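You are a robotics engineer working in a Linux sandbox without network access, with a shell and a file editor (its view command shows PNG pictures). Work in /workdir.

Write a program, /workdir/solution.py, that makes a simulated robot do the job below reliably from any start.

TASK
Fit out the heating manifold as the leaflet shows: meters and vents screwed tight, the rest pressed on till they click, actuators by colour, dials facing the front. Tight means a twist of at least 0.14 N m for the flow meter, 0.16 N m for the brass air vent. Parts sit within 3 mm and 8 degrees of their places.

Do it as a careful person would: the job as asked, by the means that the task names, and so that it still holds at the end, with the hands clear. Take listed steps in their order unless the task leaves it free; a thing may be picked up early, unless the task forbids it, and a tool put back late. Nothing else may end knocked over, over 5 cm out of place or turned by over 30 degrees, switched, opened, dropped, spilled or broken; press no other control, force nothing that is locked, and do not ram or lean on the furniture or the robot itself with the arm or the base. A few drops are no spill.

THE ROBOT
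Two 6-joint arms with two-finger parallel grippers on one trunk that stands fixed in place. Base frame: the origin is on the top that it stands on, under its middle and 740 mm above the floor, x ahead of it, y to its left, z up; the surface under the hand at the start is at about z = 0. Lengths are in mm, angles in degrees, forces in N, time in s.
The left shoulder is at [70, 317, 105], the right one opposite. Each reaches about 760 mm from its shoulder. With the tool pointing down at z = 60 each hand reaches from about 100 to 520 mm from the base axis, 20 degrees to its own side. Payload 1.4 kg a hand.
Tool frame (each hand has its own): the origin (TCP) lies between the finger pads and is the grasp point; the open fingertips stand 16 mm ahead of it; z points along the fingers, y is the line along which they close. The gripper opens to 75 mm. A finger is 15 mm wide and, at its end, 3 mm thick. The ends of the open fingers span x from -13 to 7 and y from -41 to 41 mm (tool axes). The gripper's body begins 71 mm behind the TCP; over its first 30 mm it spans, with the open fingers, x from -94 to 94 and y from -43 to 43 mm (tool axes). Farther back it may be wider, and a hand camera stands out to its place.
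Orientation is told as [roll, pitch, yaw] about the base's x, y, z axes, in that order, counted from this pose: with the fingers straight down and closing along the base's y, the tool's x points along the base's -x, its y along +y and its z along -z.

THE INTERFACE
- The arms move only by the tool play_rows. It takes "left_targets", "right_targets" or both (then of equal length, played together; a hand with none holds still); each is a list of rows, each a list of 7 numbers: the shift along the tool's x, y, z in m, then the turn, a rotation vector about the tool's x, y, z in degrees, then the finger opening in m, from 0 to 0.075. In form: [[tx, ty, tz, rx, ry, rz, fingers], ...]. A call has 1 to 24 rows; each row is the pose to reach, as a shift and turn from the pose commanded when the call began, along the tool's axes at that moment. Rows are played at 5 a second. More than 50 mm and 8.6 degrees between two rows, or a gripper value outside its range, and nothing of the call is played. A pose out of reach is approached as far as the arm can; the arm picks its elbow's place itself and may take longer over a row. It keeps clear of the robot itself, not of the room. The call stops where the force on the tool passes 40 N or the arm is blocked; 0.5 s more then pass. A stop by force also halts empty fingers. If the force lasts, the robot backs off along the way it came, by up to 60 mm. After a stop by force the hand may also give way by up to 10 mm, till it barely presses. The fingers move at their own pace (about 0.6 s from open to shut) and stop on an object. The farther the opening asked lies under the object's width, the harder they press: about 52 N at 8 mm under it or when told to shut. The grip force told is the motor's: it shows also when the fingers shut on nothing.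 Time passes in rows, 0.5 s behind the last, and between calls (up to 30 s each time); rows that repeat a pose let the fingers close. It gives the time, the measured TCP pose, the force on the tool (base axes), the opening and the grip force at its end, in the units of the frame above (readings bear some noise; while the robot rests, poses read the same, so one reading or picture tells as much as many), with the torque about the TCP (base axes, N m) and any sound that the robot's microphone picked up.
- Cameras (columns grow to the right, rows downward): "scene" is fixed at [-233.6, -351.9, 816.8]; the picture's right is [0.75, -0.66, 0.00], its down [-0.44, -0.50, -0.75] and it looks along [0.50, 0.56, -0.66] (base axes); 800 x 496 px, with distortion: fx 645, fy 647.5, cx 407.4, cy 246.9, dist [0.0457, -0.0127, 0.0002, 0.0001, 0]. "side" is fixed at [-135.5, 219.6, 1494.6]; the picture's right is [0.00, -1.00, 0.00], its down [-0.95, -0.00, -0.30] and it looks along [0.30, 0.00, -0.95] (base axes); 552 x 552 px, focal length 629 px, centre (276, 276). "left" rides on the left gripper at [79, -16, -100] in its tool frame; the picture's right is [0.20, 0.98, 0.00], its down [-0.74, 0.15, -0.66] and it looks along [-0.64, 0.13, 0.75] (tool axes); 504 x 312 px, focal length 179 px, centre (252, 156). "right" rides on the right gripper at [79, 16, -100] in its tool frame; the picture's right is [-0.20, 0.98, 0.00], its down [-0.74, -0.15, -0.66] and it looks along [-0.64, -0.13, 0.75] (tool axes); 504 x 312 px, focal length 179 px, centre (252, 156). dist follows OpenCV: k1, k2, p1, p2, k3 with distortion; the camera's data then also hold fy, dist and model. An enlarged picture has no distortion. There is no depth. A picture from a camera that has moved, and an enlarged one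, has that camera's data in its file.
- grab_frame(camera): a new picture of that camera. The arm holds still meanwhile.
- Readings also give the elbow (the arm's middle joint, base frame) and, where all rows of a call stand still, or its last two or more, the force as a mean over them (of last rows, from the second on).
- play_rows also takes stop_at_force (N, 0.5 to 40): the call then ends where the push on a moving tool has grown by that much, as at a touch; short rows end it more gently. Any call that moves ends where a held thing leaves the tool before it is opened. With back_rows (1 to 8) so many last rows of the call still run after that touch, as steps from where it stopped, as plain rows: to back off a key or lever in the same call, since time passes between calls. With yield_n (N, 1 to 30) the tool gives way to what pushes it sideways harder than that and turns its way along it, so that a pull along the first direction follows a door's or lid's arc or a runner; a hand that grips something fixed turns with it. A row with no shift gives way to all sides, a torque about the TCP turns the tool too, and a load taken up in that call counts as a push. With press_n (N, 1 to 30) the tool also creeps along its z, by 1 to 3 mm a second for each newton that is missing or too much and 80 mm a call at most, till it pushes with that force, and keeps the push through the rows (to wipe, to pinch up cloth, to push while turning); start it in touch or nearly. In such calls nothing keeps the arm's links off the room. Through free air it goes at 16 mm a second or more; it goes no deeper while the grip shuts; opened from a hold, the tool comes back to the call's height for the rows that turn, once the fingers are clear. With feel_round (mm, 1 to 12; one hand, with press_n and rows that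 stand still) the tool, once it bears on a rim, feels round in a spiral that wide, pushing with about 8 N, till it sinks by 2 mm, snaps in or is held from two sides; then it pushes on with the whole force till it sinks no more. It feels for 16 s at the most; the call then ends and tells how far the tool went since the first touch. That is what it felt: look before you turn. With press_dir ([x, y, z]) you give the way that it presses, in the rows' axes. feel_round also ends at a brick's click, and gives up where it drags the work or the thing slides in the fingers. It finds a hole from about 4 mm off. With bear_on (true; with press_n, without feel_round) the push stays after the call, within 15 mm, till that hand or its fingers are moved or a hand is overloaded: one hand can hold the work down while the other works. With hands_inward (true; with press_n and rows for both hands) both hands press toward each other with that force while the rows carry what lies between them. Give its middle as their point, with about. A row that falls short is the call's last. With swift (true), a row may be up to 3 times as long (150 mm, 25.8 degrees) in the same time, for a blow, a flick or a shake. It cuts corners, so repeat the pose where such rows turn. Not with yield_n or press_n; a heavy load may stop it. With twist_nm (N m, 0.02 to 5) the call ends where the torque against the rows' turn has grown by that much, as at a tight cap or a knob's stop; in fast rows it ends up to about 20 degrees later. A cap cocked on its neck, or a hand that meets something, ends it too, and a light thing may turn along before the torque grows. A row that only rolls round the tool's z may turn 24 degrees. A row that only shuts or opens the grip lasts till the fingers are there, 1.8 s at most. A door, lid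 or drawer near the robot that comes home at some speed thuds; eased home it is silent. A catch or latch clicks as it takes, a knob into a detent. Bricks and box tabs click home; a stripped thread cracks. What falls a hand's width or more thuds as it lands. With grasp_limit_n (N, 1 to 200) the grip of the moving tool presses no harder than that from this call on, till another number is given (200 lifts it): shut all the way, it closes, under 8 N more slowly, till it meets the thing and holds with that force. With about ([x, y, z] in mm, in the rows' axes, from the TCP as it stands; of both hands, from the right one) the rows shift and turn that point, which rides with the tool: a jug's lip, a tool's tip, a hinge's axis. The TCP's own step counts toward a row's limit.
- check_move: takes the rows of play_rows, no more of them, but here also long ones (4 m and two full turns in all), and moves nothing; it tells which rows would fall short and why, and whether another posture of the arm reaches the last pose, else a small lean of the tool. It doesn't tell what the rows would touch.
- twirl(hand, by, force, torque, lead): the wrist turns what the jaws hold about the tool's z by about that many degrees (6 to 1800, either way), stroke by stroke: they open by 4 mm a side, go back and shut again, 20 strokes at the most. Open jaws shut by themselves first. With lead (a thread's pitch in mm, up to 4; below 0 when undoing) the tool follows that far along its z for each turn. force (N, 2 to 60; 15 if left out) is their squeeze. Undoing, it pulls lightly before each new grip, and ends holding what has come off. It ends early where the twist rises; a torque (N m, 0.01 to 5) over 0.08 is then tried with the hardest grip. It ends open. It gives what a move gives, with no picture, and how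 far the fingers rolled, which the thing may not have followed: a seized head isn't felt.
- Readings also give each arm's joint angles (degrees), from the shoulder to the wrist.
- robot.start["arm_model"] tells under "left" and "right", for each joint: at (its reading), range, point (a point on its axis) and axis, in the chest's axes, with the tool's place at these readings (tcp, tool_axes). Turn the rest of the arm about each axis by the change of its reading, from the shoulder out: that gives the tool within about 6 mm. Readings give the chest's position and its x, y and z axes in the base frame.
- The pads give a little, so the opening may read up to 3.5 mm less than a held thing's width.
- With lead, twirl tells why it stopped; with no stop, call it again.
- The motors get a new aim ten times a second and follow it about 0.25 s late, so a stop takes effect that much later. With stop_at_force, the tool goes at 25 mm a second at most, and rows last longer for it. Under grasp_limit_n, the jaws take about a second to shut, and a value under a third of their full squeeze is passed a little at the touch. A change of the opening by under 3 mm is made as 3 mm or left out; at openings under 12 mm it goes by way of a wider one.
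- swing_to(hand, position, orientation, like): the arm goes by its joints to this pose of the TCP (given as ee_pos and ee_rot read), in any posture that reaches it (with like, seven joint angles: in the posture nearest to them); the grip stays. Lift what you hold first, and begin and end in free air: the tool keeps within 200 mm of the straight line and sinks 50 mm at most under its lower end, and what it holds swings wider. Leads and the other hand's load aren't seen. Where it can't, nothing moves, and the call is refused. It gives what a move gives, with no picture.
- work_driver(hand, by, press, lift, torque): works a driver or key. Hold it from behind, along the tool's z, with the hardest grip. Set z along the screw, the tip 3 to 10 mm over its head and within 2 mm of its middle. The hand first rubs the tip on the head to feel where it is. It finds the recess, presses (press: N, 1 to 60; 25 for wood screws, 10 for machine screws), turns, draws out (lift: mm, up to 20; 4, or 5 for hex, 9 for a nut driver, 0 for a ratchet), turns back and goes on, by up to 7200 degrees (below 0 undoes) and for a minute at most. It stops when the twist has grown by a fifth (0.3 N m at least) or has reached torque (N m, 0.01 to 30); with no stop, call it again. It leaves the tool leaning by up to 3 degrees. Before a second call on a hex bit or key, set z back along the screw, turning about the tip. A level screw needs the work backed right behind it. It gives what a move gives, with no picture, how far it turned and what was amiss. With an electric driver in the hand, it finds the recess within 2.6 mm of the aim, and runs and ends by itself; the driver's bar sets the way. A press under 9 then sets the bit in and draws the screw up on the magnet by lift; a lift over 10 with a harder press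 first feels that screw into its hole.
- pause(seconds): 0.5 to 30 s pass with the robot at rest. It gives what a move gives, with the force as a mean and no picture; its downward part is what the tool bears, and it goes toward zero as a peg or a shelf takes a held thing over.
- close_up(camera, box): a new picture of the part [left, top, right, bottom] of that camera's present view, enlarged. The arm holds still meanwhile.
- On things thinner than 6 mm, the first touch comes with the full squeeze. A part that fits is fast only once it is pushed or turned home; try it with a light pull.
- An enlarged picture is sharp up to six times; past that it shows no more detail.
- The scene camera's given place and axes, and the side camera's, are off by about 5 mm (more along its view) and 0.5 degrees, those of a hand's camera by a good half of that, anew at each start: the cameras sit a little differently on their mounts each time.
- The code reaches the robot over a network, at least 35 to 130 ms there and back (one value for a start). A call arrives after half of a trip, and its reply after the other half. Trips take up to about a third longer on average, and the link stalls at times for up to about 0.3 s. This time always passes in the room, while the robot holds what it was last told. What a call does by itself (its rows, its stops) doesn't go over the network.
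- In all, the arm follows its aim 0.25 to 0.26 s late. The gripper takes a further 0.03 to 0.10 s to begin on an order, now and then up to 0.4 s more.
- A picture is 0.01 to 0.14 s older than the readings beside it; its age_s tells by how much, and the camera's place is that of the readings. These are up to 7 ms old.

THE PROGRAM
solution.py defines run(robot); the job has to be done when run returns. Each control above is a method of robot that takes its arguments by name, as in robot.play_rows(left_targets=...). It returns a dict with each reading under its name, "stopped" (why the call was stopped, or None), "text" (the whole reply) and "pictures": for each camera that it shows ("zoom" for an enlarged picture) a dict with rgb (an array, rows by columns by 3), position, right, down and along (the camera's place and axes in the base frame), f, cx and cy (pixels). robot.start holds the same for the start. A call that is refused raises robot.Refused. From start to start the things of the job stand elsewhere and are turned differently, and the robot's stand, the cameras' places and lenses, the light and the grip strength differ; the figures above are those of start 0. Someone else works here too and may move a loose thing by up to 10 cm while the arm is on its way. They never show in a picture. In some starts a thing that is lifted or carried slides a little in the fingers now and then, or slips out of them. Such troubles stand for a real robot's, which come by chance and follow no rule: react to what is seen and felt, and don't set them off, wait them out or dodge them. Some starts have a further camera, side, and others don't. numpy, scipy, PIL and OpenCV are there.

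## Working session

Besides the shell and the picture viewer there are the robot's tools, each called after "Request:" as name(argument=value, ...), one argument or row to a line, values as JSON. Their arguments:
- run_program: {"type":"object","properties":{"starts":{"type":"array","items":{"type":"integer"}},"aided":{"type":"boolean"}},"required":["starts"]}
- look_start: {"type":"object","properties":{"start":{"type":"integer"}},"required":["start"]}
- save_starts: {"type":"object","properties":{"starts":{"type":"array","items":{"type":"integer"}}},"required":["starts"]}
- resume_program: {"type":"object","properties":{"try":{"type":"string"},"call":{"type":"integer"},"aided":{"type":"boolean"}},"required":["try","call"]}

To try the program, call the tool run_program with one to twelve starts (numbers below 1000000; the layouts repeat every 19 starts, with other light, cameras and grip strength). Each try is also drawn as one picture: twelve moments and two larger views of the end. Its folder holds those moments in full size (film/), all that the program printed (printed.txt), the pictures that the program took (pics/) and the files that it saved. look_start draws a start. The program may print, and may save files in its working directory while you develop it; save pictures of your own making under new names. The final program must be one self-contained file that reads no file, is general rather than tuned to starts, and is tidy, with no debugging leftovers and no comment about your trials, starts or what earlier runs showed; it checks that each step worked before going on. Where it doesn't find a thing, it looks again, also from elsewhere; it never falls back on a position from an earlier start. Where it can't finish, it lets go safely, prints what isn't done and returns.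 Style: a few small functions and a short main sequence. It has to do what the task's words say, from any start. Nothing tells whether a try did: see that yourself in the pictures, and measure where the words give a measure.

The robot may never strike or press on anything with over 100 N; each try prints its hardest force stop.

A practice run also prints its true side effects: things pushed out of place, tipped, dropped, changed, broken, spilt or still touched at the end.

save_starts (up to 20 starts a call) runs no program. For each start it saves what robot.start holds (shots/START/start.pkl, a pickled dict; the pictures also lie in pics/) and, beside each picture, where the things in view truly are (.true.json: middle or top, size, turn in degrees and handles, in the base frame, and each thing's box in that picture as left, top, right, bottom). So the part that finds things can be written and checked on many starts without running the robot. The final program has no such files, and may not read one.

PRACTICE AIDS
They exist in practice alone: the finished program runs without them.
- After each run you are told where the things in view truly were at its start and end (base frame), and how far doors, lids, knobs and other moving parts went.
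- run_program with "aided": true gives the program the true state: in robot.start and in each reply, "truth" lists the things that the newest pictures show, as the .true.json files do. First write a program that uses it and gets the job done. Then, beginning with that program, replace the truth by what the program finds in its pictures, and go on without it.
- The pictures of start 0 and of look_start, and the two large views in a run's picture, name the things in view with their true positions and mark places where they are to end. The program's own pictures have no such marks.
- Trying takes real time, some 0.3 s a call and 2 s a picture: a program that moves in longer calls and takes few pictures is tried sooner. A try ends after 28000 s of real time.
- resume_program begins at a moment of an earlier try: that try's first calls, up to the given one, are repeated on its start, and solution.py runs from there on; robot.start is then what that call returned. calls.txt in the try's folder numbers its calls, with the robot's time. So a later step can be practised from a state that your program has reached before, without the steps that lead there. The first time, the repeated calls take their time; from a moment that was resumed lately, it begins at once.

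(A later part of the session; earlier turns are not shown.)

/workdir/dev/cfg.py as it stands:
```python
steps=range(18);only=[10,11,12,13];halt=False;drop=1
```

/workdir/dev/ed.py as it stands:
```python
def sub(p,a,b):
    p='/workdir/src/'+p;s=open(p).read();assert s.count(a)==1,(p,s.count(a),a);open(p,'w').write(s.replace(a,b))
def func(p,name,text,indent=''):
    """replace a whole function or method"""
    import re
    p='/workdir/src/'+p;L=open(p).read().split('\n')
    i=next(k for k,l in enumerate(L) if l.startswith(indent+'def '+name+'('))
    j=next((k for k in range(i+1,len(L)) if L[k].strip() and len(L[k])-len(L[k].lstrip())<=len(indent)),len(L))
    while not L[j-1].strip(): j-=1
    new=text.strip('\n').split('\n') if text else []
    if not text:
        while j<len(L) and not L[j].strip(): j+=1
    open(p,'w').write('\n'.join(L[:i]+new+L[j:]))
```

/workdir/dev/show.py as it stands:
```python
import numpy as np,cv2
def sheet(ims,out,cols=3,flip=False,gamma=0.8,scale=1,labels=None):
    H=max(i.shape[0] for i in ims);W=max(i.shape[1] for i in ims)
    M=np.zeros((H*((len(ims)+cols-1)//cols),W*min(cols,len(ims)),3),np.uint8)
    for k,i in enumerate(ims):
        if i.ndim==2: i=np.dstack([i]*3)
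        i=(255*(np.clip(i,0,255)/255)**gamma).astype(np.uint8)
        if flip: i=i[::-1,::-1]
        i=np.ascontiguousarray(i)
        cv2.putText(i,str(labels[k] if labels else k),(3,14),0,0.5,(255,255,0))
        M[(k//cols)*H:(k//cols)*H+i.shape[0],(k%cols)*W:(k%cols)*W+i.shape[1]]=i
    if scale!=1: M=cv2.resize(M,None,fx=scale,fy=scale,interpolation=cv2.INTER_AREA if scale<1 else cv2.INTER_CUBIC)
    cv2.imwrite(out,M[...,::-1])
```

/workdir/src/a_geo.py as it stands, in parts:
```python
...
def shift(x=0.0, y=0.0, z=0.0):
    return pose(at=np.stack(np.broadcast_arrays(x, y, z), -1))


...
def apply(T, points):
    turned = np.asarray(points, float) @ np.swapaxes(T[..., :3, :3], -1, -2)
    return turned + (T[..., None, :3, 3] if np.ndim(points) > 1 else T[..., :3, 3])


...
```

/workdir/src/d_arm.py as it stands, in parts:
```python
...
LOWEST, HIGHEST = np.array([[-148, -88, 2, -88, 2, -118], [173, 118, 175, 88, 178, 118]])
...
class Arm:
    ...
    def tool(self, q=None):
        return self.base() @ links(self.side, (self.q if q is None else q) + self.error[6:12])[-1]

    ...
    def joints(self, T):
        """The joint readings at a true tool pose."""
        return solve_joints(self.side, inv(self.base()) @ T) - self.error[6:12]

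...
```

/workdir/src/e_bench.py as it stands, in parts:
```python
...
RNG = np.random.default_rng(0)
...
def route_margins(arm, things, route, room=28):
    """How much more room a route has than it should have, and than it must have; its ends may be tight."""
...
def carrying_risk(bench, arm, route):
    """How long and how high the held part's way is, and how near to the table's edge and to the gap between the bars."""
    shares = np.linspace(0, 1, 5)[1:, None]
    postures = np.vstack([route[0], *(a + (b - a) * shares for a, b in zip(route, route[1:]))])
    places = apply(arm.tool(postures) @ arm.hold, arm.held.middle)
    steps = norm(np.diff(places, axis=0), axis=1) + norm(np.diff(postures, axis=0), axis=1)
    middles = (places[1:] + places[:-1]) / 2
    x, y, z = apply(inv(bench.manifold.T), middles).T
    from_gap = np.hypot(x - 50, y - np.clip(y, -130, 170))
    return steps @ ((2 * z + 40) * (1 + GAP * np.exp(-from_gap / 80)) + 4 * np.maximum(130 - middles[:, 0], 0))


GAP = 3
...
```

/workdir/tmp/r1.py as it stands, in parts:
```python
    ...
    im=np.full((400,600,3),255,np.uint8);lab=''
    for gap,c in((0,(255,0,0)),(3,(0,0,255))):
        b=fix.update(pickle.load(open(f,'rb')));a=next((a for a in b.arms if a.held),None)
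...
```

View /workdir/tmp/s.png

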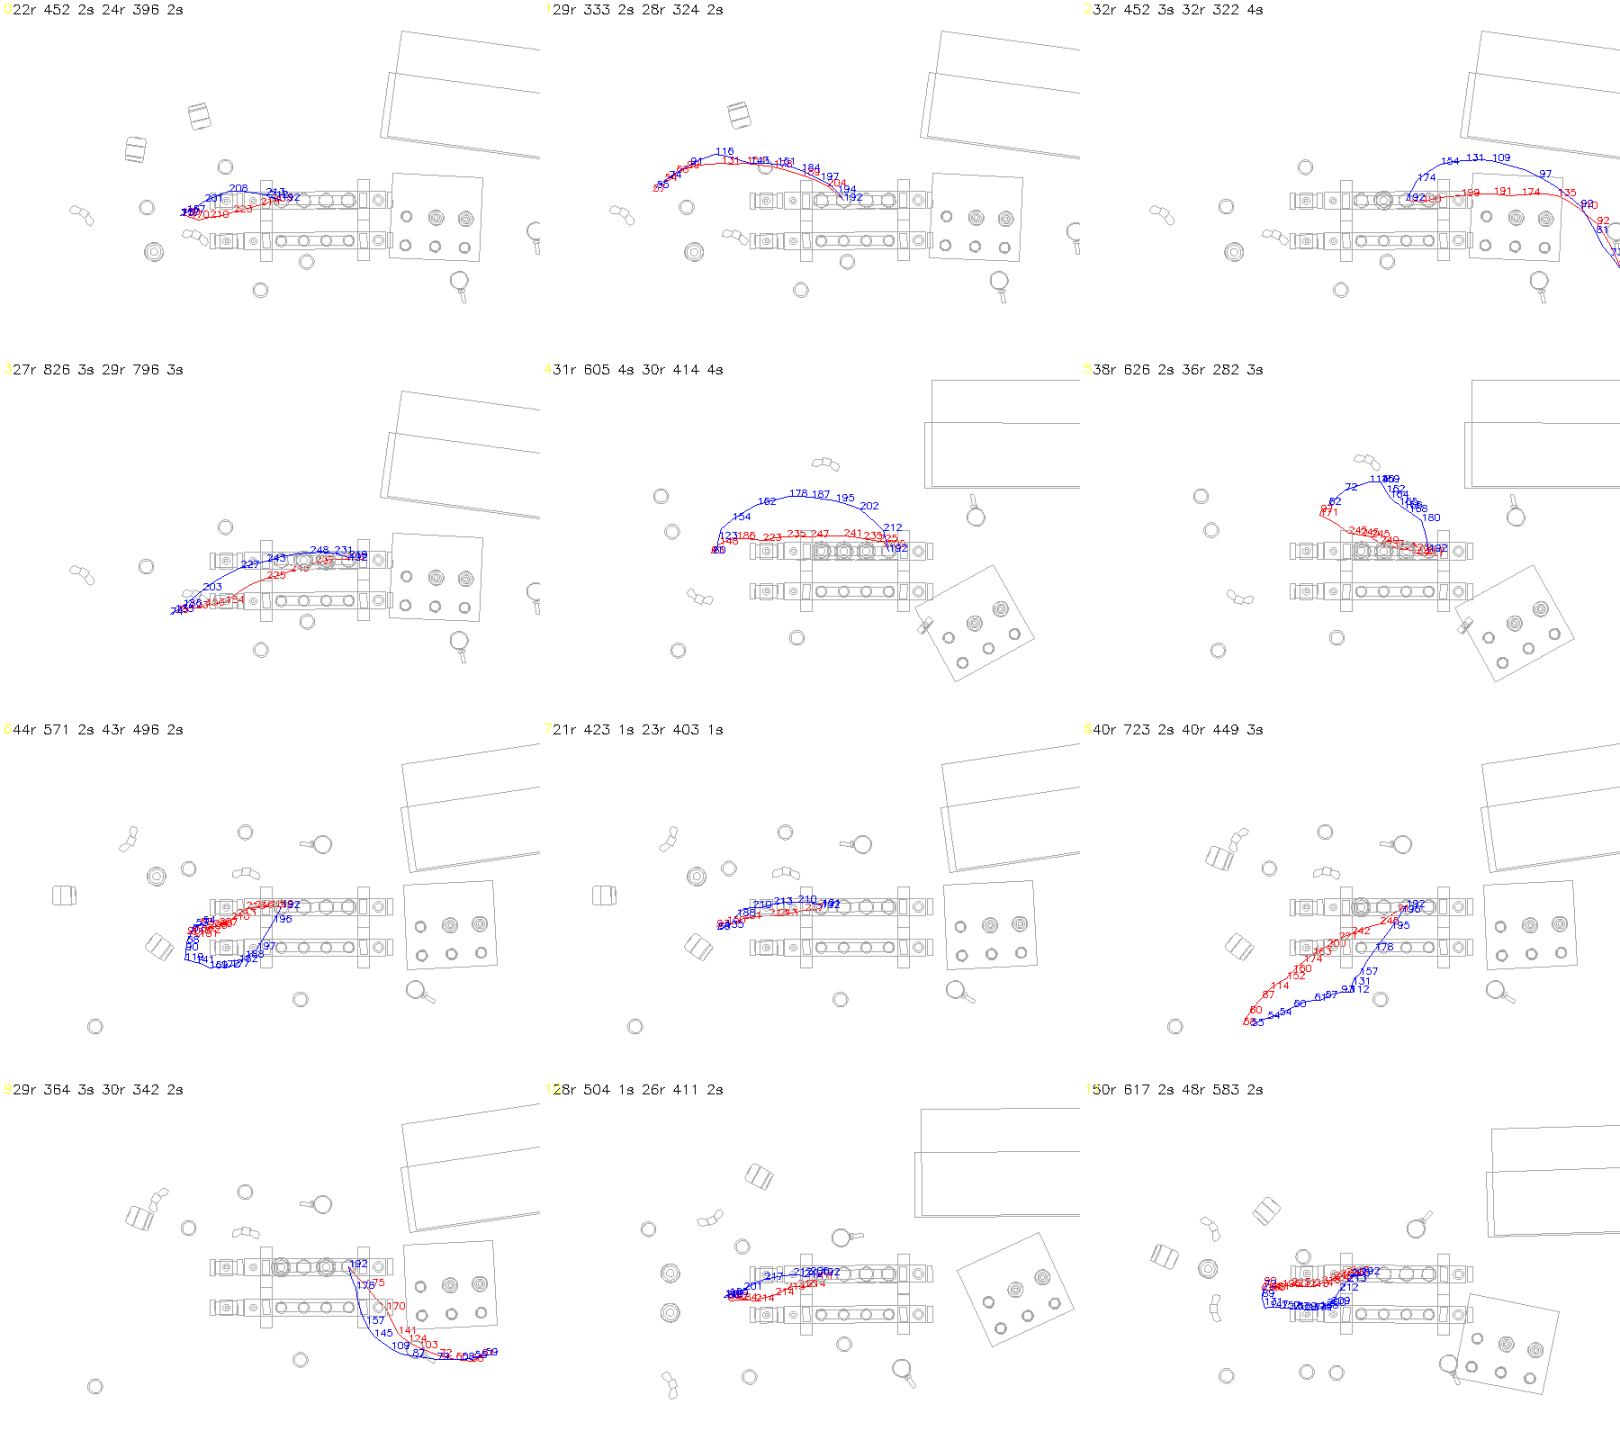

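```bash
cd /workdir; python - <<'E'
import sys;sys.path.insert(0,'dev')
from ed import *
func('e_bench.py','lowered','''
def lowered(bench, arm, things, route):
    """A route changed bit by bit so that the held part would not fall far, with more room for the arm to sag."""
    def cost(route):
        return carrying_risk(bench, arm, route) - 9000 * min(route_margins(arm, things, route, 36)[0] + 3, 0)

    route = np.insert(route, range(1, len(route)), (route[1:] + route[:-1]) / 2, 0)
    least, spare, inner = cost(route), np.array([3, 3, 20, 3, 8, 3]), np.arange(len(route) - 2)[:, None]
    for _ in range(1500):
        trial, share = route.copy(), np.maximum(1 - abs(inner - RNG.choice(inner)) / RNG.choice((1, 1, 2, 4)), 0)
        q = route[1:-1] + ((route[:-2] + route[2:]) / 2 - route[1:-1]) * share * RNG.random() * (RNG.random() < 0.4)
        q = arm.joints(shift(*(share * RNG.normal((0, 0, -0.3), 1) * RNG.choice((12, 30, 70, 150))).T) @ arm.tool(q))
        trial[1:-1] = np.clip(q + share * RNG.normal(0, 6, 6) * (RNG.random() < 0.3), LOWEST + spare, HIGHEST - spare)
        if carrying_risk(bench, arm, trial) < least:
            least, route = min((least, route), (cost(trial), trial), key=lambda entry: entry[0])
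    log("   carry", *route_margins(arm, things, route, 36), apply(arm.tool(route) @ arm.hold, arm.held.middle)[:, 2].round())  # DBG
    return route
''')
E
sed -i 's/((0,(255,0,0)),(3,(0,0,255)))/((3,(255,0,0)),(6,(0,0,255)))/' tmp/r1.py; python tmp/r1.py
```

```text
(no output)
```

View /workdir/tmp/s.png

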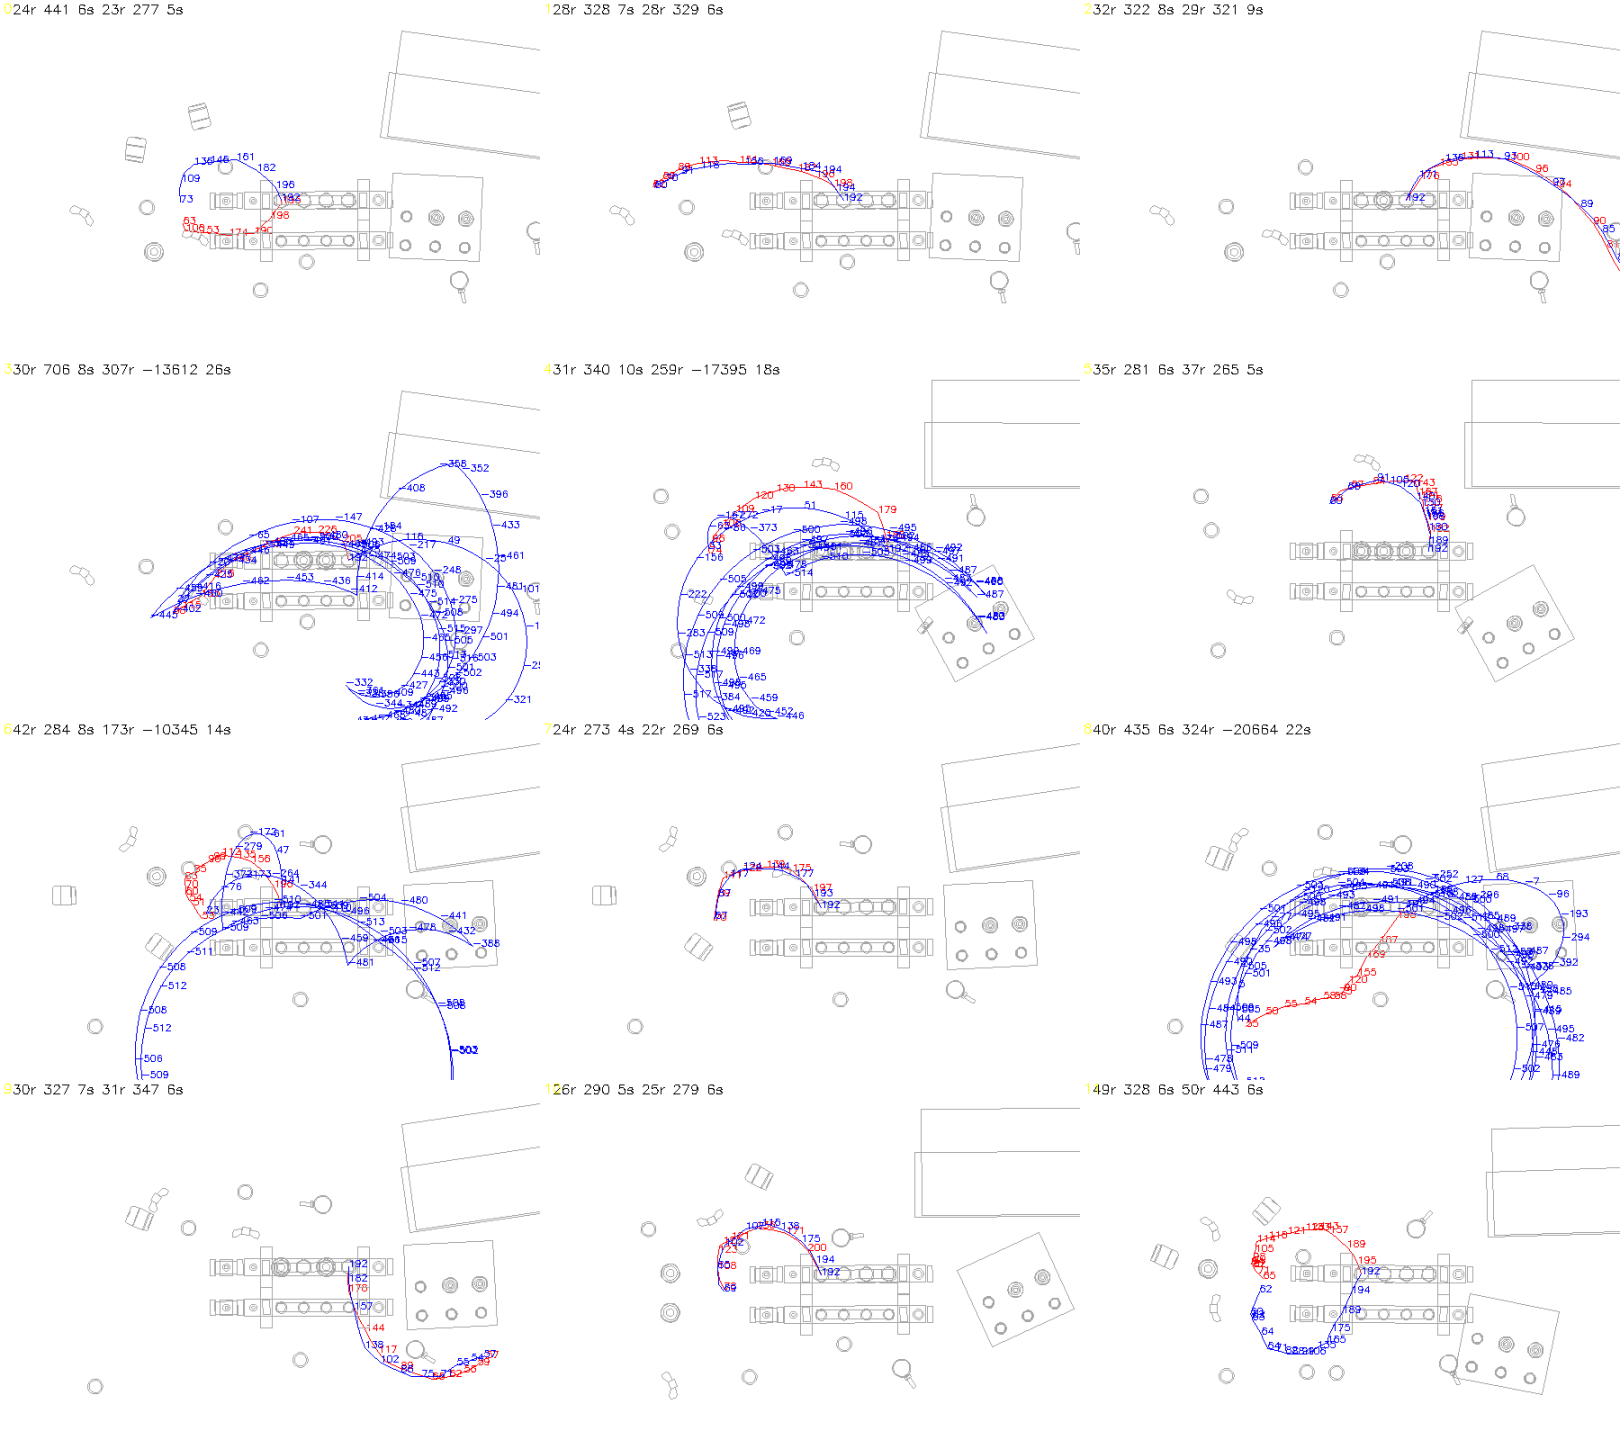

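```bash
cd /workdir; python - <<'E'
import sys;sys.path.insert(0,'dev')
from ed import *
sub('e_bench.py','''        return carrying_risk(bench, arm, route) - 9000 * min(route_margins(arm, things, route, 36)[0] + 3, 0)
''','''        should, must = route_margins(arm, things, route, 36)
        return carrying_risk(bench, arm, route) * (1 - 0.04 * min(should + 3, 0) - min(must, 0))
''')
sub('e_bench.py','((2 * z + 40) *','((2 * np.maximum(z, 40) + 40) *')
sub('e_bench.py','for _ in range(1500):','for _ in range(1200):')
E
sed -i 's/((3,(255,0,0)),(6,(0,0,255)))/((4,(255,0,0)),(7,(0,0,255)))/' tmp/r1.py; python tmp/r1.py
```

```text
(no output)
```

View /workdir/tmp/s.png

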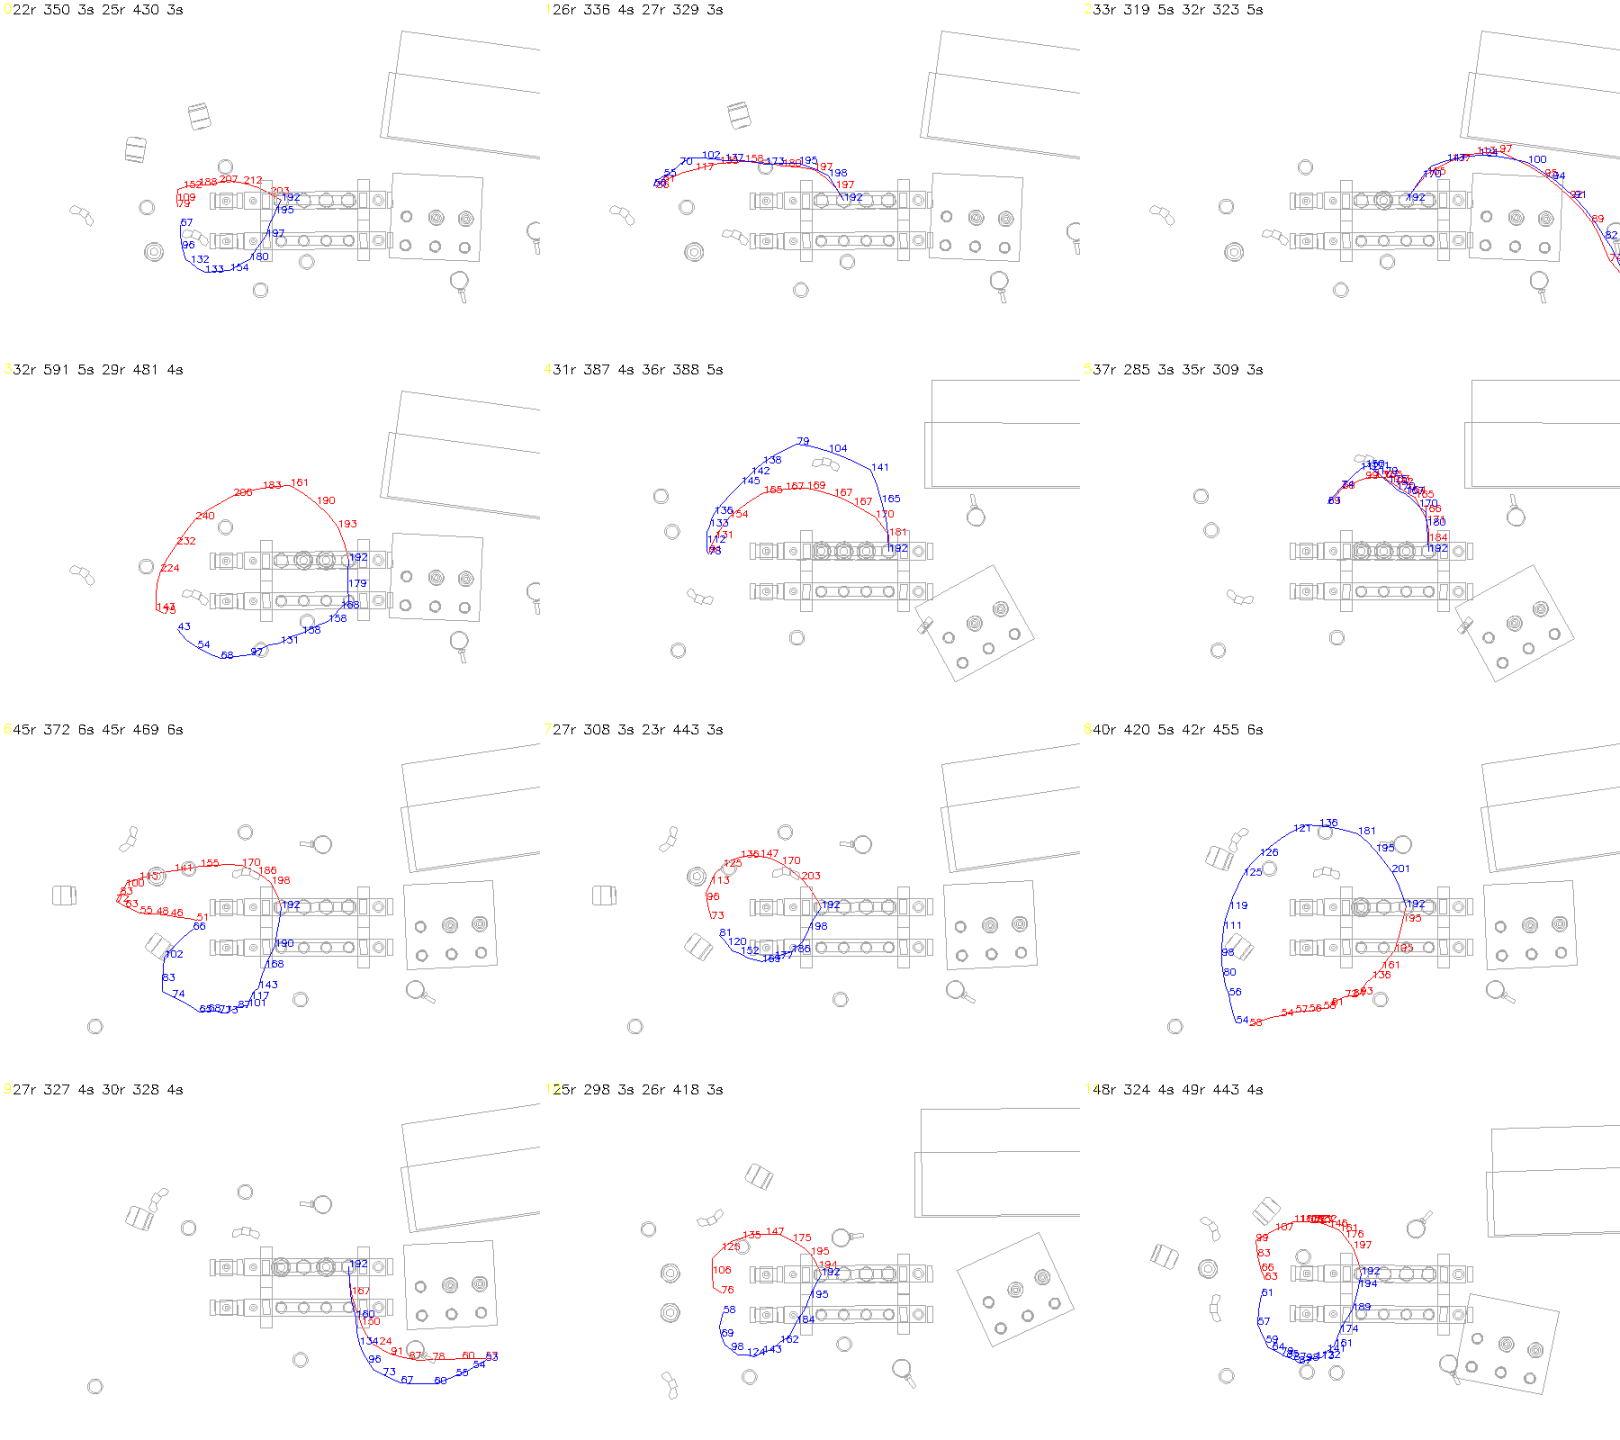

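```bash
cd /workdir; python - <<'E'
import sys;sys.path.insert(0,'dev')
from ed import *
sub('e_bench.py','GAP = 3\n','')
sub('e_bench.py','''    from_gap = np.hypot(x - 50, y - np.clip(y, -130, 170))
    return steps @ ((2 * np.maximum(z, 40) + 40) * (1 + GAP * np.exp(-from_gap / 80)) + 4 * np.maximum(130 - middles[:, 0], 0))
''','''    from_traps = np.array([np.hypot(x - 50, y - np.clip(y, -130, 170)), middles[:, 0]])
    return steps @ (np.maximum(z + 20, 60) * (1 + 5 * np.exp(-from_traps / 80).sum(0)))
''')
E
echo 'steps=range(18);halt=True' > dev/cfg.py; rm -rf runs/0[0-5]*/pics runs/06[0-2]*/pics; df -h . | tail -1
```

```text
/dev/vda        252G   15G   67G  19% /
```

Request:
run_program(
  starts=[200,201,202,203,204,205],
)

```text
start 200: the program ran to its end; ended at 3030 s after 1592 calls; force stops 0; side effects: none; picture: runs/064_start200/film.png
truly, at the start (base frame, mm): flow meter middle [159.0, -30.0, 53.0], turned -92.0 degrees; flow meter middle [157.0, -96.0, 53.0], turned -92.0 degrees; flow meter middle [155.0, -162.0, 53.0], turned -92.0 degrees; flow meter middle [223.0, -33.0, 53.0], turned -92.0 degrees; red locking collar middle [190.0, 803.0, 11.0], turned -38.0 degrees; red locking collar middle [227.0, 556.0, 11.0], turned 111.0 degrees; red locking collar middle [290.0, 659.0, 11.0], turned -89.0 degrees; red locking collar middle [12.0, 513.0, 11.0], turned -132.0 degrees; brass air vent middle [221.0, -98.0, 52.0], turned -92.0 degrees; brass air vent middle [219.0, -164.0, 52.0], turned -92.0 degrees; green actuator middle [366.0, 534.0, 21.0], turned 177.0 degrees; yellow actuator middle [460.0, 696.0, 21.0], turned 170.0 degrees; purple actuator middle [476.0, 541.0, 21.0], turned 163.0 degrees; orange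 actuator middle [362.0, 649.0, 26.0], turned -121.0 degrees; red valve handle middle [620.0, 346.0, 9.0], turned 113.0 degrees; blue valve handle middle [514.0, 291.0, 9.0], turned 16.0 degrees
truly, at the end (base frame, mm): flow meter middle [285.0, 310.0, 121.0], turned -23.0 degrees; flow meter middle [285.0, 260.0, 121.0], turned -11.0 degrees; flow meter middle [285.0, 160.0, 121.0], turned -116.0 degrees; flow meter middle [285.0, 210.0, 121.0], turned -73.0 degrees; red locking collar middle [285.0, 160.0, 95.0], turned 169.0 degrees; red locking collar middle [285.0, 310.0, 95.0], turned -147.0 degrees; red locking collar middle [285.0, 260.0, 95.0], turned -149.0 degrees; red locking collar middle [285.0, 210.0, 95.0], turned -8.0 degrees; brass air vent middle [285.0, 94.0, 120.0], turned -27.0 degrees; brass air vent middle [375.0, 94.0, 160.0], turned -66.0 degrees; green actuator middle [375.0, 310.0, 156.0], turned -173.0 degrees; yellow actuator middle [375.0, 260.0, 156.0], turned 95.0 degrees; purple actuator middle [375.0, 210.0, 156.0], turned 126.0 degrees; orange actuator middle [375.0, 160.0, 156.0], turned 119.0 degrees; red valve handle middle [285.0, 432.0, 104.0], turned 90.0 degrees; blue valve handle middle [375.0, 432.0, 144.0], turned 90.0 degrees
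steps 18 [] calls 1592 MB 608 cpu 229 ['965 the fingers are held up']

start 201: the program ran to its end; ended at 3204 s after 1648 calls; force stops 0; side effects: none; picture: runs/064_start201/film.png
truly, at the start (base frame, mm): flow meter middle [274.0, -365.0, 53.0], turned -93.0 degrees; flow meter middle [271.0, -431.0, 53.0], turned -93.0 degrees; flow meter middle [268.0, -497.0, 53.0], turned -93.0 degrees; flow meter middle [338.0, -368.0, 53.0], turned -93.0 degrees; red locking collar middle [361.0, 207.0, 11.0], turned -19.0 degrees; red locking collar middle [176.0, -44.0, 11.0], turned -165.0 degrees; red locking collar middle [238.0, -147.0, 11.0], turned 80.0 degrees; red locking collar middle [450.0, 32.0, 11.0], turned -65.0 degrees; brass air vent middle [335.0, -434.0, 52.0], turned -93.0 degrees; brass air vent middle [332.0, -500.0, 52.0], turned -93.0 degrees; green actuator middle [364.0, 131.0, 26.0], turned -109.0 degrees; yellow actuator middle [490.0, 231.0, 21.0], turned -10.0 degrees; purple actuator middle [563.0, 91.0, 21.0], turned -166.0 degrees; orange actuator middle [262.0, 193.0, 26.0], turned -86.0 degrees; red valve handle middle [296.0, 100.0, 9.0], turned -112.0 degrees; blue valve handle middle [346.0, 350.0, 9.0], turned -126.0 degrees
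truly, at the end (base frame, mm): flow meter middle [285.0, -190.0, 121.0], turned 6.0 degrees; flow meter middle [285.0, -90.0, 121.0], turned -28.0 degrees; flow meter middle [285.0, -140.0, 121.0], turned -88.0 degrees; flow meter middle [285.0, -240.0, 121.0], turned 15.0 degrees; red locking collar middle [285.0, -140.0, 95.0], turned -1.0 degrees; red locking collar middle [285.0, -190.0, 95.0], turned -42.0 degrees; red locking collar middle [285.0, -240.0, 95.0], turned 5.0 degrees; red locking collar middle [285.0, -90.0, 95.0], turned -81.0 degrees; brass air vent middle [285.0, -306.0, 120.0], turned -98.0 degrees; brass air vent middle [375.0, -306.0, 160.0], turned -68.0 degrees; green actuator middle [375.0, -90.0, 156.0], turned -95.0 degrees; yellow actuator middle [375.0, -140.0, 156.0], turned 150.0 degrees; purple actuator middle [375.0, -190.0, 156.0], turned -26.0 degrees; orange actuator middle [375.0, -240.0, 156.0], turned -86.0 degrees; red valve handle middle [285.0, 32.0, 104.0], turned 91.0 degrees; blue valve handle middle [375.0, 32.0, 144.0], turned 90.0 degrees
steps 18 [] calls 1648 MB 679 cpu 270 ['525 the collar is not where it was', '1110 stopped in row 4 (left hand):']

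start 202: the program ran to its end; ended at 3529 s after 1717 calls; force stops 0; side effects: none; picture: runs/064_start202/film.png
truly, at the start (base frame, mm): flow meter middle [257.0, -533.0, 53.0], turned -90.0 degrees; flow meter middle [257.0, -599.0, 53.0], turned -90.0 degrees; flow meter middle [256.0, -665.0, 53.0], turned -90.0 degrees; flow meter middle [321.0, -533.0, 53.0], turned -90.0 degrees; red locking collar middle [614.0, 0.0, 11.0], turned -97.0 degrees; red locking collar middle [398.0, 221.0, 11.0], turned -164.0 degrees; red locking collar middle [134.0, -250.0, 11.0], turned -103.0 degrees; red locking collar middle [56.0, -169.0, 11.0], turned 91.0 degrees; brass air vent middle [321.0, -599.0, 52.0], turned -90.0 degrees; brass air vent middle [320.0, -665.0, 52.0], turned -90.0 degrees; green actuator middle [334.0, -19.0, 26.0], turned -112.0 degrees; yellow actuator middle [532.0, 272.0, 21.0], turned 80.0 degrees; purple actuator middle [438.0, -85.0, 21.0], turned 84.0 degrees; orange actuator middle [410.0, 48.0, 26.0], turned -76.0 degrees; red valve handle middle [102.0, 112.0, 9.0], turned -135.0 degrees; blue valve handle middle [320.0, 196.0, 9.0], turned 30.0 degrees
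truly, at the end (base frame, mm): flow meter middle [285.0, -190.0, 121.0], turned -42.0 degrees; flow meter middle [285.0, -290.0, 121.0], turned -57.0 degrees; flow meter middle [285.0, -340.0, 121.0], turned -42.0 degrees; flow meter middle [285.0, -240.0, 121.0], turned -72.0 degrees; red locking collar middle [285.0, -240.0, 95.0], turned 80.0 degrees; red locking collar middle [285.0, -190.0, 95.0], turned 123.0 degrees; red locking collar middle [285.0, -290.0, 95.0], turned 170.0 degrees; red locking collar middle [285.0, -340.0, 95.0], turned 130.0 degrees; brass air vent middle [285.0, -406.0, 120.0], turned -12.0 degrees; brass air vent middle [375.0, -406.0, 160.0], turned -12.0 degrees; green actuator middle [375.0, -190.0, 156.0], turned -98.0 degrees; yellow actuator middle [375.0, -240.0, 156.0], turned -36.0 degrees; purple actuator middle [375.0, -290.0, 156.0], turned 145.0 degrees; orange actuator middle [375.0, -340.0, 156.0], turned 179.0 degrees; red valve handle middle [285.0, -68.0, 104.0], turned 90.0 degrees; blue valve handle middle [375.0, -68.0, 144.0], turned 92.0 degrees
steps 18 [] calls 1717 MB 868 cpu 319 ['773 the collar has not been seen', '871 the collar has not been seen']

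start 203: the program ran to its end; ended at 3036 s after 1562 calls; force stops 0; side effects: none; picture: runs/064_start203/film.png
truly, at the start (base frame, mm): flow meter middle [170.0, 64.0, 53.0], turned -101.0 degrees; flow meter middle [158.0, -1.0, 53.0], turned -101.0 degrees; flow meter middle [146.0, -66.0, 53.0], turned -101.0 degrees; flow meter middle [233.0, 52.0, 53.0], turned -101.0 degrees; red locking collar middle [157.0, 426.0, 11.0], turned 108.0 degrees; red locking collar middle [410.0, 439.0, 11.0], turned 133.0 degrees; red locking collar middle [145.0, 605.0, 11.0], turned -96.0 degrees; red locking collar middle [155.0, 362.0, 11.0], turned 150.0 degrees; brass air vent middle [221.0, -13.0, 52.0], turned -101.0 degrees; brass air vent middle [209.0, -78.0, 52.0], turned -101.0 degrees; green actuator middle [362.0, 516.0, 26.0], turned -59.0 degrees; yellow actuator middle [407.0, 741.0, 21.0], turned -114.0 degrees; purple actuator middle [510.0, 522.0, 21.0], turned -42.0 degrees; orange actuator middle [382.0, 647.0, 26.0], turned -99.0 degrees; red valve handle middle [294.0, 631.0, 9.0], turned 2.0 degrees; blue valve handle middle [471.0, 641.0, 9.0], turned -145.0 degrees
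truly, at the end (base frame, mm): flow meter middle [285.0, 260.0, 121.0], turned 35.0 degrees; flow meter middle [285.0, 210.0, 121.0], turned 17.0 degrees; flow meter middle [285.0, 310.0, 121.0], turned 64.0 degrees; flow meter middle [285.0, 160.0, 121.0], turned 1.0 degrees; red locking collar middle [285.0, 260.0, 95.0], turned -151.0 degrees; red locking collar middle [285.0, 160.0, 95.0], turned -148.0 degrees; red locking collar middle [285.0, 310.0, 95.0], turned -51.0 degrees; red locking collar middle [285.0, 210.0, 95.0], turned -22.0 degrees; brass air vent middle [285.0, 94.0, 120.0], turned 7.0 degrees; brass air vent middle [375.0, 94.0, 160.0], turned 6.0 degrees; green actuator middle [375.0, 310.0, 156.0], turned 43.0 degrees; yellow actuator middle [375.0, 260.0, 156.0], turned 125.0 degrees; purple actuator middle [375.0, 210.0, 156.0], turned 115.0 degrees; orange actuator middle [375.0, 160.0, 156.0], turned 157.0 degrees; red valve handle middle [285.0, 432.0, 104.0], turned 90.0 degrees; blue valve handle middle [375.0, 432.0, 144.0], turned 90.0 degrees
steps 18 [] calls 1562 MB 614 cpu 225 []

start 204: the program ran to its end; ended at 3472 s after 1688 calls; force stops 0; side effects: none; picture: runs/064_start204/film.png
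truly, at the start (base frame, mm): flow meter middle [324.0, -413.0, 53.0], turned -93.0 degrees; flow meter middle [321.0, -479.0, 53.0], turned -93.0 degrees; flow meter middle [317.0, -545.0, 53.0], turned -93.0 degrees; flow meter middle [388.0, -416.0, 53.0], turned -93.0 degrees; red locking collar middle [242.0, 394.0, 11.0], turned 169.0 degrees; red locking collar middle [21.0, 100.0, 11.0], turned -2.0 degrees; red locking collar middle [248.0, -124.0, 11.0], turned -103.0 degrees; brass air vent middle [385.0, -482.0, 52.0], turned -93.0 degrees; brass air vent middle [381.0, -548.0, 52.0], turned -93.0 degrees; green actuator middle [282.0, 154.0, 26.0], turned -95.0 degrees; yellow actuator middle [441.0, 294.0, 21.0], turned 116.0 degrees; purple actuator middle [581.0, 33.0, 26.0], turned -125.0 degrees; orange actuator middle [428.0, 98.0, 21.0], turned 41.0 degrees; red valve handle middle [512.0, 31.0, 9.0], turned -114.0 degrees; blue valve handle middle [220.0, 279.0, 9.0], turned -114.0 degrees; dial thermometer middle [139.0, -112.0, 7.0], turned 162.0 degrees
truly, at the end (base frame, mm): flow meter middle [285.0, -90.0, 121.0], turned 49.0 degrees; flow meter middle [285.0, -190.0, 121.0], turned 4.0 degrees; flow meter middle [285.0, -140.0, 121.0], turned 13.0 degrees; flow meter middle [285.0, -240.0, 121.0], turned -102.0 degrees; red locking collar middle [285.0, -90.0, 95.0], turned -23.0 degrees; red locking collar middle [285.0, -140.0, 95.0], turned 32.0 degrees; red locking collar middle [285.0, -190.0, 95.0], turned 3.0 degrees; red locking collar middle [285.0, -240.0, 95.0], turned -58.0 degrees; brass air vent middle [285.0, -306.0, 120.0], turned 11.0 degrees; brass air vent middle [375.0, -306.0, 160.0], turned 4.0 degrees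; green actuator middle [375.0, -90.0, 156.0], turned -126.0 degrees; yellow actuator middle [375.0, -140.0, 156.0], turned 106.0 degrees; purple actuator middle [375.0, -190.0, 156.0], turned -82.0 degrees; orange actuator middle [375.0, -240.0, 156.0], turned 117.0 degrees; red valve handle middle [285.0, 32.0, 104.0], turned 88.0 degrees; blue valve handle middle [375.0, 32.0, 144.0], turned 91.0 degrees
steps 18 [] calls 1688 MB 683 cpu 301 ['737 the collar is not where it was', '1121 the purple is not where it wa', '1236 the orange is not where it wa', '1426 the fingers missed the red ha']

start 205: the program ran to its end; ended at 2811 s after 1449 calls; force stops 0; side effects: none; picture: runs/064_start205/film.png
truly, at the start (base frame, mm): flow meter middle [262.0, -409.0, 53.0], turned -90.0 degrees; flow meter middle [262.0, -475.0, 53.0], turned -90.0 degrees; flow meter middle [262.0, -541.0, 53.0], turned -90.0 degrees; flow meter middle [326.0, -409.0, 53.0], turned -90.0 degrees; red locking collar middle [201.0, -1.0, 11.0], turned -146.0 degrees; red locking collar middle [548.0, 77.0, 11.0], turned -132.0 degrees; red locking collar middle [43.0, 90.0, 11.0], turned -172.0 degrees; red locking collar middle [352.0, 277.0, 11.0], turned 52.0 degrees; brass air vent middle [326.0, -475.0, 52.0], turned -90.0 degrees; brass air vent middle [326.0, -541.0, 52.0], turned -90.0 degrees; green actuator middle [311.0, 84.0, 21.0], turned 11.0 degrees; yellow actuator middle [271.0, 242.0, 26.0], turned -94.0 degrees; purple actuator middle [450.0, 105.0, 26.0], turned -78.0 degrees; orange actuator middle [384.0, 180.0, 26.0], turned -109.0 degrees; red valve handle middle [200.0, 68.0, 9.0], turned 20.0 degrees; blue valve handle middle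 [423.0, 241.0, 9.0], turned 8.0 degrees
truly, at the end (base frame, mm): flow meter middle [285.0, -140.0, 121.0], turned -74.0 degrees; flow meter middle [285.0, -90.0, 121.0], turned -30.0 degrees; flow meter middle [285.0, -190.0, 121.0], turned -73.0 degrees; flow meter middle [285.0, -240.0, 121.0], turned -75.0 degrees; red locking collar middle [285.0, -140.0, 95.0], turned -179.0 degrees; red locking collar middle [285.0, -240.0, 95.0], turned 60.0 degrees; red locking collar middle [285.0, -190.0, 95.0], turned 85.0 degrees; red locking collar middle [285.0, -90.0, 95.0], turned -38.0 degrees; brass air vent middle [375.0, -306.0, 160.0], turned -55.0 degrees; brass air vent middle [285.0, -306.0, 120.0], turned -38.0 degrees; green actuator middle [375.0, -90.0, 156.0], turned -128.0 degrees; yellow actuator middle [375.0, -140.0, 156.0], turned -78.0 degrees; purple actuator middle [375.0, -190.0, 156.0], turned -107.0 degrees; orange actuator middle [375.0, -240.0, 156.0], turned -46.0 degrees; red valve handle middle [285.0, 32.0, 104.0], turned 91.0 degrees; blue valve handle middle [375.0, 32.0, 144.0], turned 92.0 degrees
steps 18 [] calls 1449 MB 597 cpu 210 []
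```

```bash
cd /workdir; for s in 200 201 202 203 204 205; do grep -h -E "check dial" runs/064_start$s/log.txt | cut -c1-130; done; grep -h "stem rate" runs/064*/log.txt | awk '{print $4,$5,$6,$7}' | tr '\n' ';'; echo; grep -h "carry" runs/064*/log.txt | awk '{printf "%d/%d ", $3,$4}' ; echo; python - <<'E'
import glob,cv2,sys
sys.path.insert(0,'/workdir/dev')
from show import sheet
F=[f for s in range(200,206) for f in sorted(glob.glob(f'/workdir/runs/064_start{s}/snaps/*check_dial*'))[-2:]]
sheet([cv2.imread(f)[...,::-1] for f in F],'/workdir/tmp/s.png',4,labels=[f.split('/')[-3][9:]+' '+f.split('/')[-1][:4] for f in F],gamma=0.7,scale=0.65)
E
```

```text
1471   check dial 0.58 [ 1.1 -0.2  0.4 -0.1 -0.3  0.1] thought 1.16 print 8.64 eye [-76.  27. 172.]
1590   check dial 0.73 [ 0.8 -0.1  0.5  0.1  0.1  0.9] thought 0.95 print 11.64 eye [-104.    9.  150.]
1543   check dial 0.62 [ 0.8  0.4  1.4 -0.  -0.4  2. ] thought -0.98 print 11.64 eye [-110.   22.  175.]
1646   check dial 0.41 [ 0.7 -0.4  0.3  0.2 -0.3  1.8] thought 1.10 print 11.39 eye [-91.  10. 171.]
1629   check dial 0.83 [0.6 0.  1.9 0.  0.3 0.8] thought 0.89 print 13.39 eye [-107.   14.  137.]
1715   check dial 0.65 [0.4 0.2 0.8 0.  0.  0.3] thought -0.34 print 9.89 eye [-98. -28. 161.]
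1464   check dial 0.58 [ 1.  -0.3 -0.3  0.  -0.1  0.5] thought 0.15 print 11.75 eye [-94. -18. 175.]
1560   check dial 0.56 [0.8 0.2 0.2 0.  0.  0.8] thought 0.58 print 10.86 eye [-66. -41. 129.]
1607   check dial 0.54 [ 0.9 -0.2  0.7  0.  -0.4  1.3] thought 0.78 print 8.00 eye [-76.  -8. 209.]
1685   check dial 0.57 [ 0.7 -0.   0.2 -0.  -0.2  1. ] thought 0.57 print 10.67 eye [-82. -29. 177.]
1354   check dial 0.62 [ 1.2 -0.7  0.8  0.1 -0.3 -0.7] thought 1.10 print 10.03 eye [-112.  -27.  211.]
1447   check dial 0.74 [ 0.7 -0.6  0.3  0.1 -0.2  2.1] thought 0.95 print 10.75 eye [-105.   17.  156.]
0.73 0.02 0.02 0.00;0.70 0.09 0.08 0.04;0.35 0.02 0.09 0.01;0.55 0.07 0.06 0.00;0.45 0.02 0.07 0.00;0.36 0.01 0.09 0.02;0.36 0.02 0.05 0.00;0.70 0.07 0.07 0.00;0.73 0.03 0.04 0.00;0.80 0.01 0.00 0.00;0.38 0.08 0.03 0.00;0.29 0.00 0.04 0.01;0.70 0.07 0.03 0.01;0.66 0.07 0.00 0.00;0.49 0.10 0.18 0.10;0.60 0.05 0.05 0.00;0.55 0.08 0.03 0.00;0.45 0.00 0.08 0.00;0.74 0.01 0.03 0.00;0.59 0.05 0.08 0.03;0.77 0.00 0.08 0.07;0.82 0.07 0.04 0.00;0.56 0.03 0.01 0.02;0.80 0.10 0.19 0.08;0.86 0.08 0.04 0.00;0.68 0.03 0.02 0.01;0.24 0.01 0.02 0.02;0.63 0.04 0.02 0.00;0.52 0.05 0.00 0.00;0.52 0.03 0.08 0.00;0.94 0.05 0.11 0.00;0.74 0.02 0.01 0.02;0.60 0.10 0.12 0.02;0.81 0.02 0.00 0.00;0.36 0.00 0.05 0.01;0.86 0.00 0.00 0.01;0.44 0.03 0.04 0.00;0.41 0.00 0.00 0.00;0.32 0.03 0.00 0.09;0.58 0.00 0.06 0.00;0.50 0.12 0.00 0.12;0.45 0.12 0.00 0.06;0.63 0.07 0.04 0.00;0.72 0.05 0.04 0.00;0.57 0.13 0.25 0.08;0.61 0.07 0.02 0.00;0.51 0.01 0.00 0.00;0.60 0.01 0.03 0.00;0.76 0.01 0.00 0.00;0.77 0.00 0.00 0.00;0.24 0.00 0.00 0.00;0.89 0.08 0.04 0.00;0.84 0.01 0.03 0.00;0.18 0.00 0.01 0.00;0.81 0.10 0.02 0.00;0.31 0.16 0.00 0.00;0.08 0.16 0.00 0.00;0.88 0.07 0.05 0.00;0.74 0.02 0.01 0.00;0.48 0.11 0.12 0.09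;
-3/5 -2/4 -1/7 -1/13 -2/19 -1/24 0/20 -2/18 -3/20 -2/7 -3/7 -3/11 0/22 -1/25 0/20 -2/7 -2/23 0/21 -3/3 -2/5 -2/23 -3/15 -2/22 -3/19 0/14 -3/10 -2/9 -2/19 -2/8 -3/8 -2/8 -1/8 -3/7 -1/19 -3/1 0/31 -2/19 -2/17 -1/21 -2/19 -2/12 -2/10 -3/14 -2/28 -2/19 -2/6 -2/16 -2/9 -2/23 -2/20 -2/4 -3/3 -2/13 0/14 -2/21 -2/19 -3/19 -3/18 -3/8 -2/8 -3/6 -2/6 -2/23 -2/18 -2/6 -2/23 -3/19 -2/23 2/34 -3/19 -2/24 -3/18 -2/5 -2/9 -2/1 -2/19 -2/24 -3/21 -1/4 -3/20 -1/20 -2/7 -2/4 -2/21 -3/23 -2/19 -2/21 -3/23 -3/20 -2/5 -1/7 -1/8 -3/8 -2/18 -3/13 -2/18 -2/23 2/34 -3/24 -2/18 -2/15 -1/24 -2/18 -2/6 -2/7 -2/19 -2/24 -1/20 -2/5 -2/7 -1/20 -4/3 -2/4 -2/23 -2/21 -1/24 -2/8 -3/21 -3/19 0/9 -3/19 -3/8 -2/7 -2/7 -3/7 -2/17 -3/18 -2/22 -2/21 -2/9 -3/24 -3/18 -2/21 -2/19 -1/9 -2/6 -2/19 -3/21 -2/5 -1/6 -2/21 -2/4 -2/24 -2/20 -2/18 -1/26 -2/22 -3/19 -2/19 -2/7 -2/8 -2/7 0/8 -2/20 -3/21 -2/19 -2/20 -2/16 -2/20 -2/5 -2/9 -2/19 -2/21 -3/5 -3/6 -2/4 -2/20 -2/23 -2/20 -1/21 -2/24 -2/21 
```

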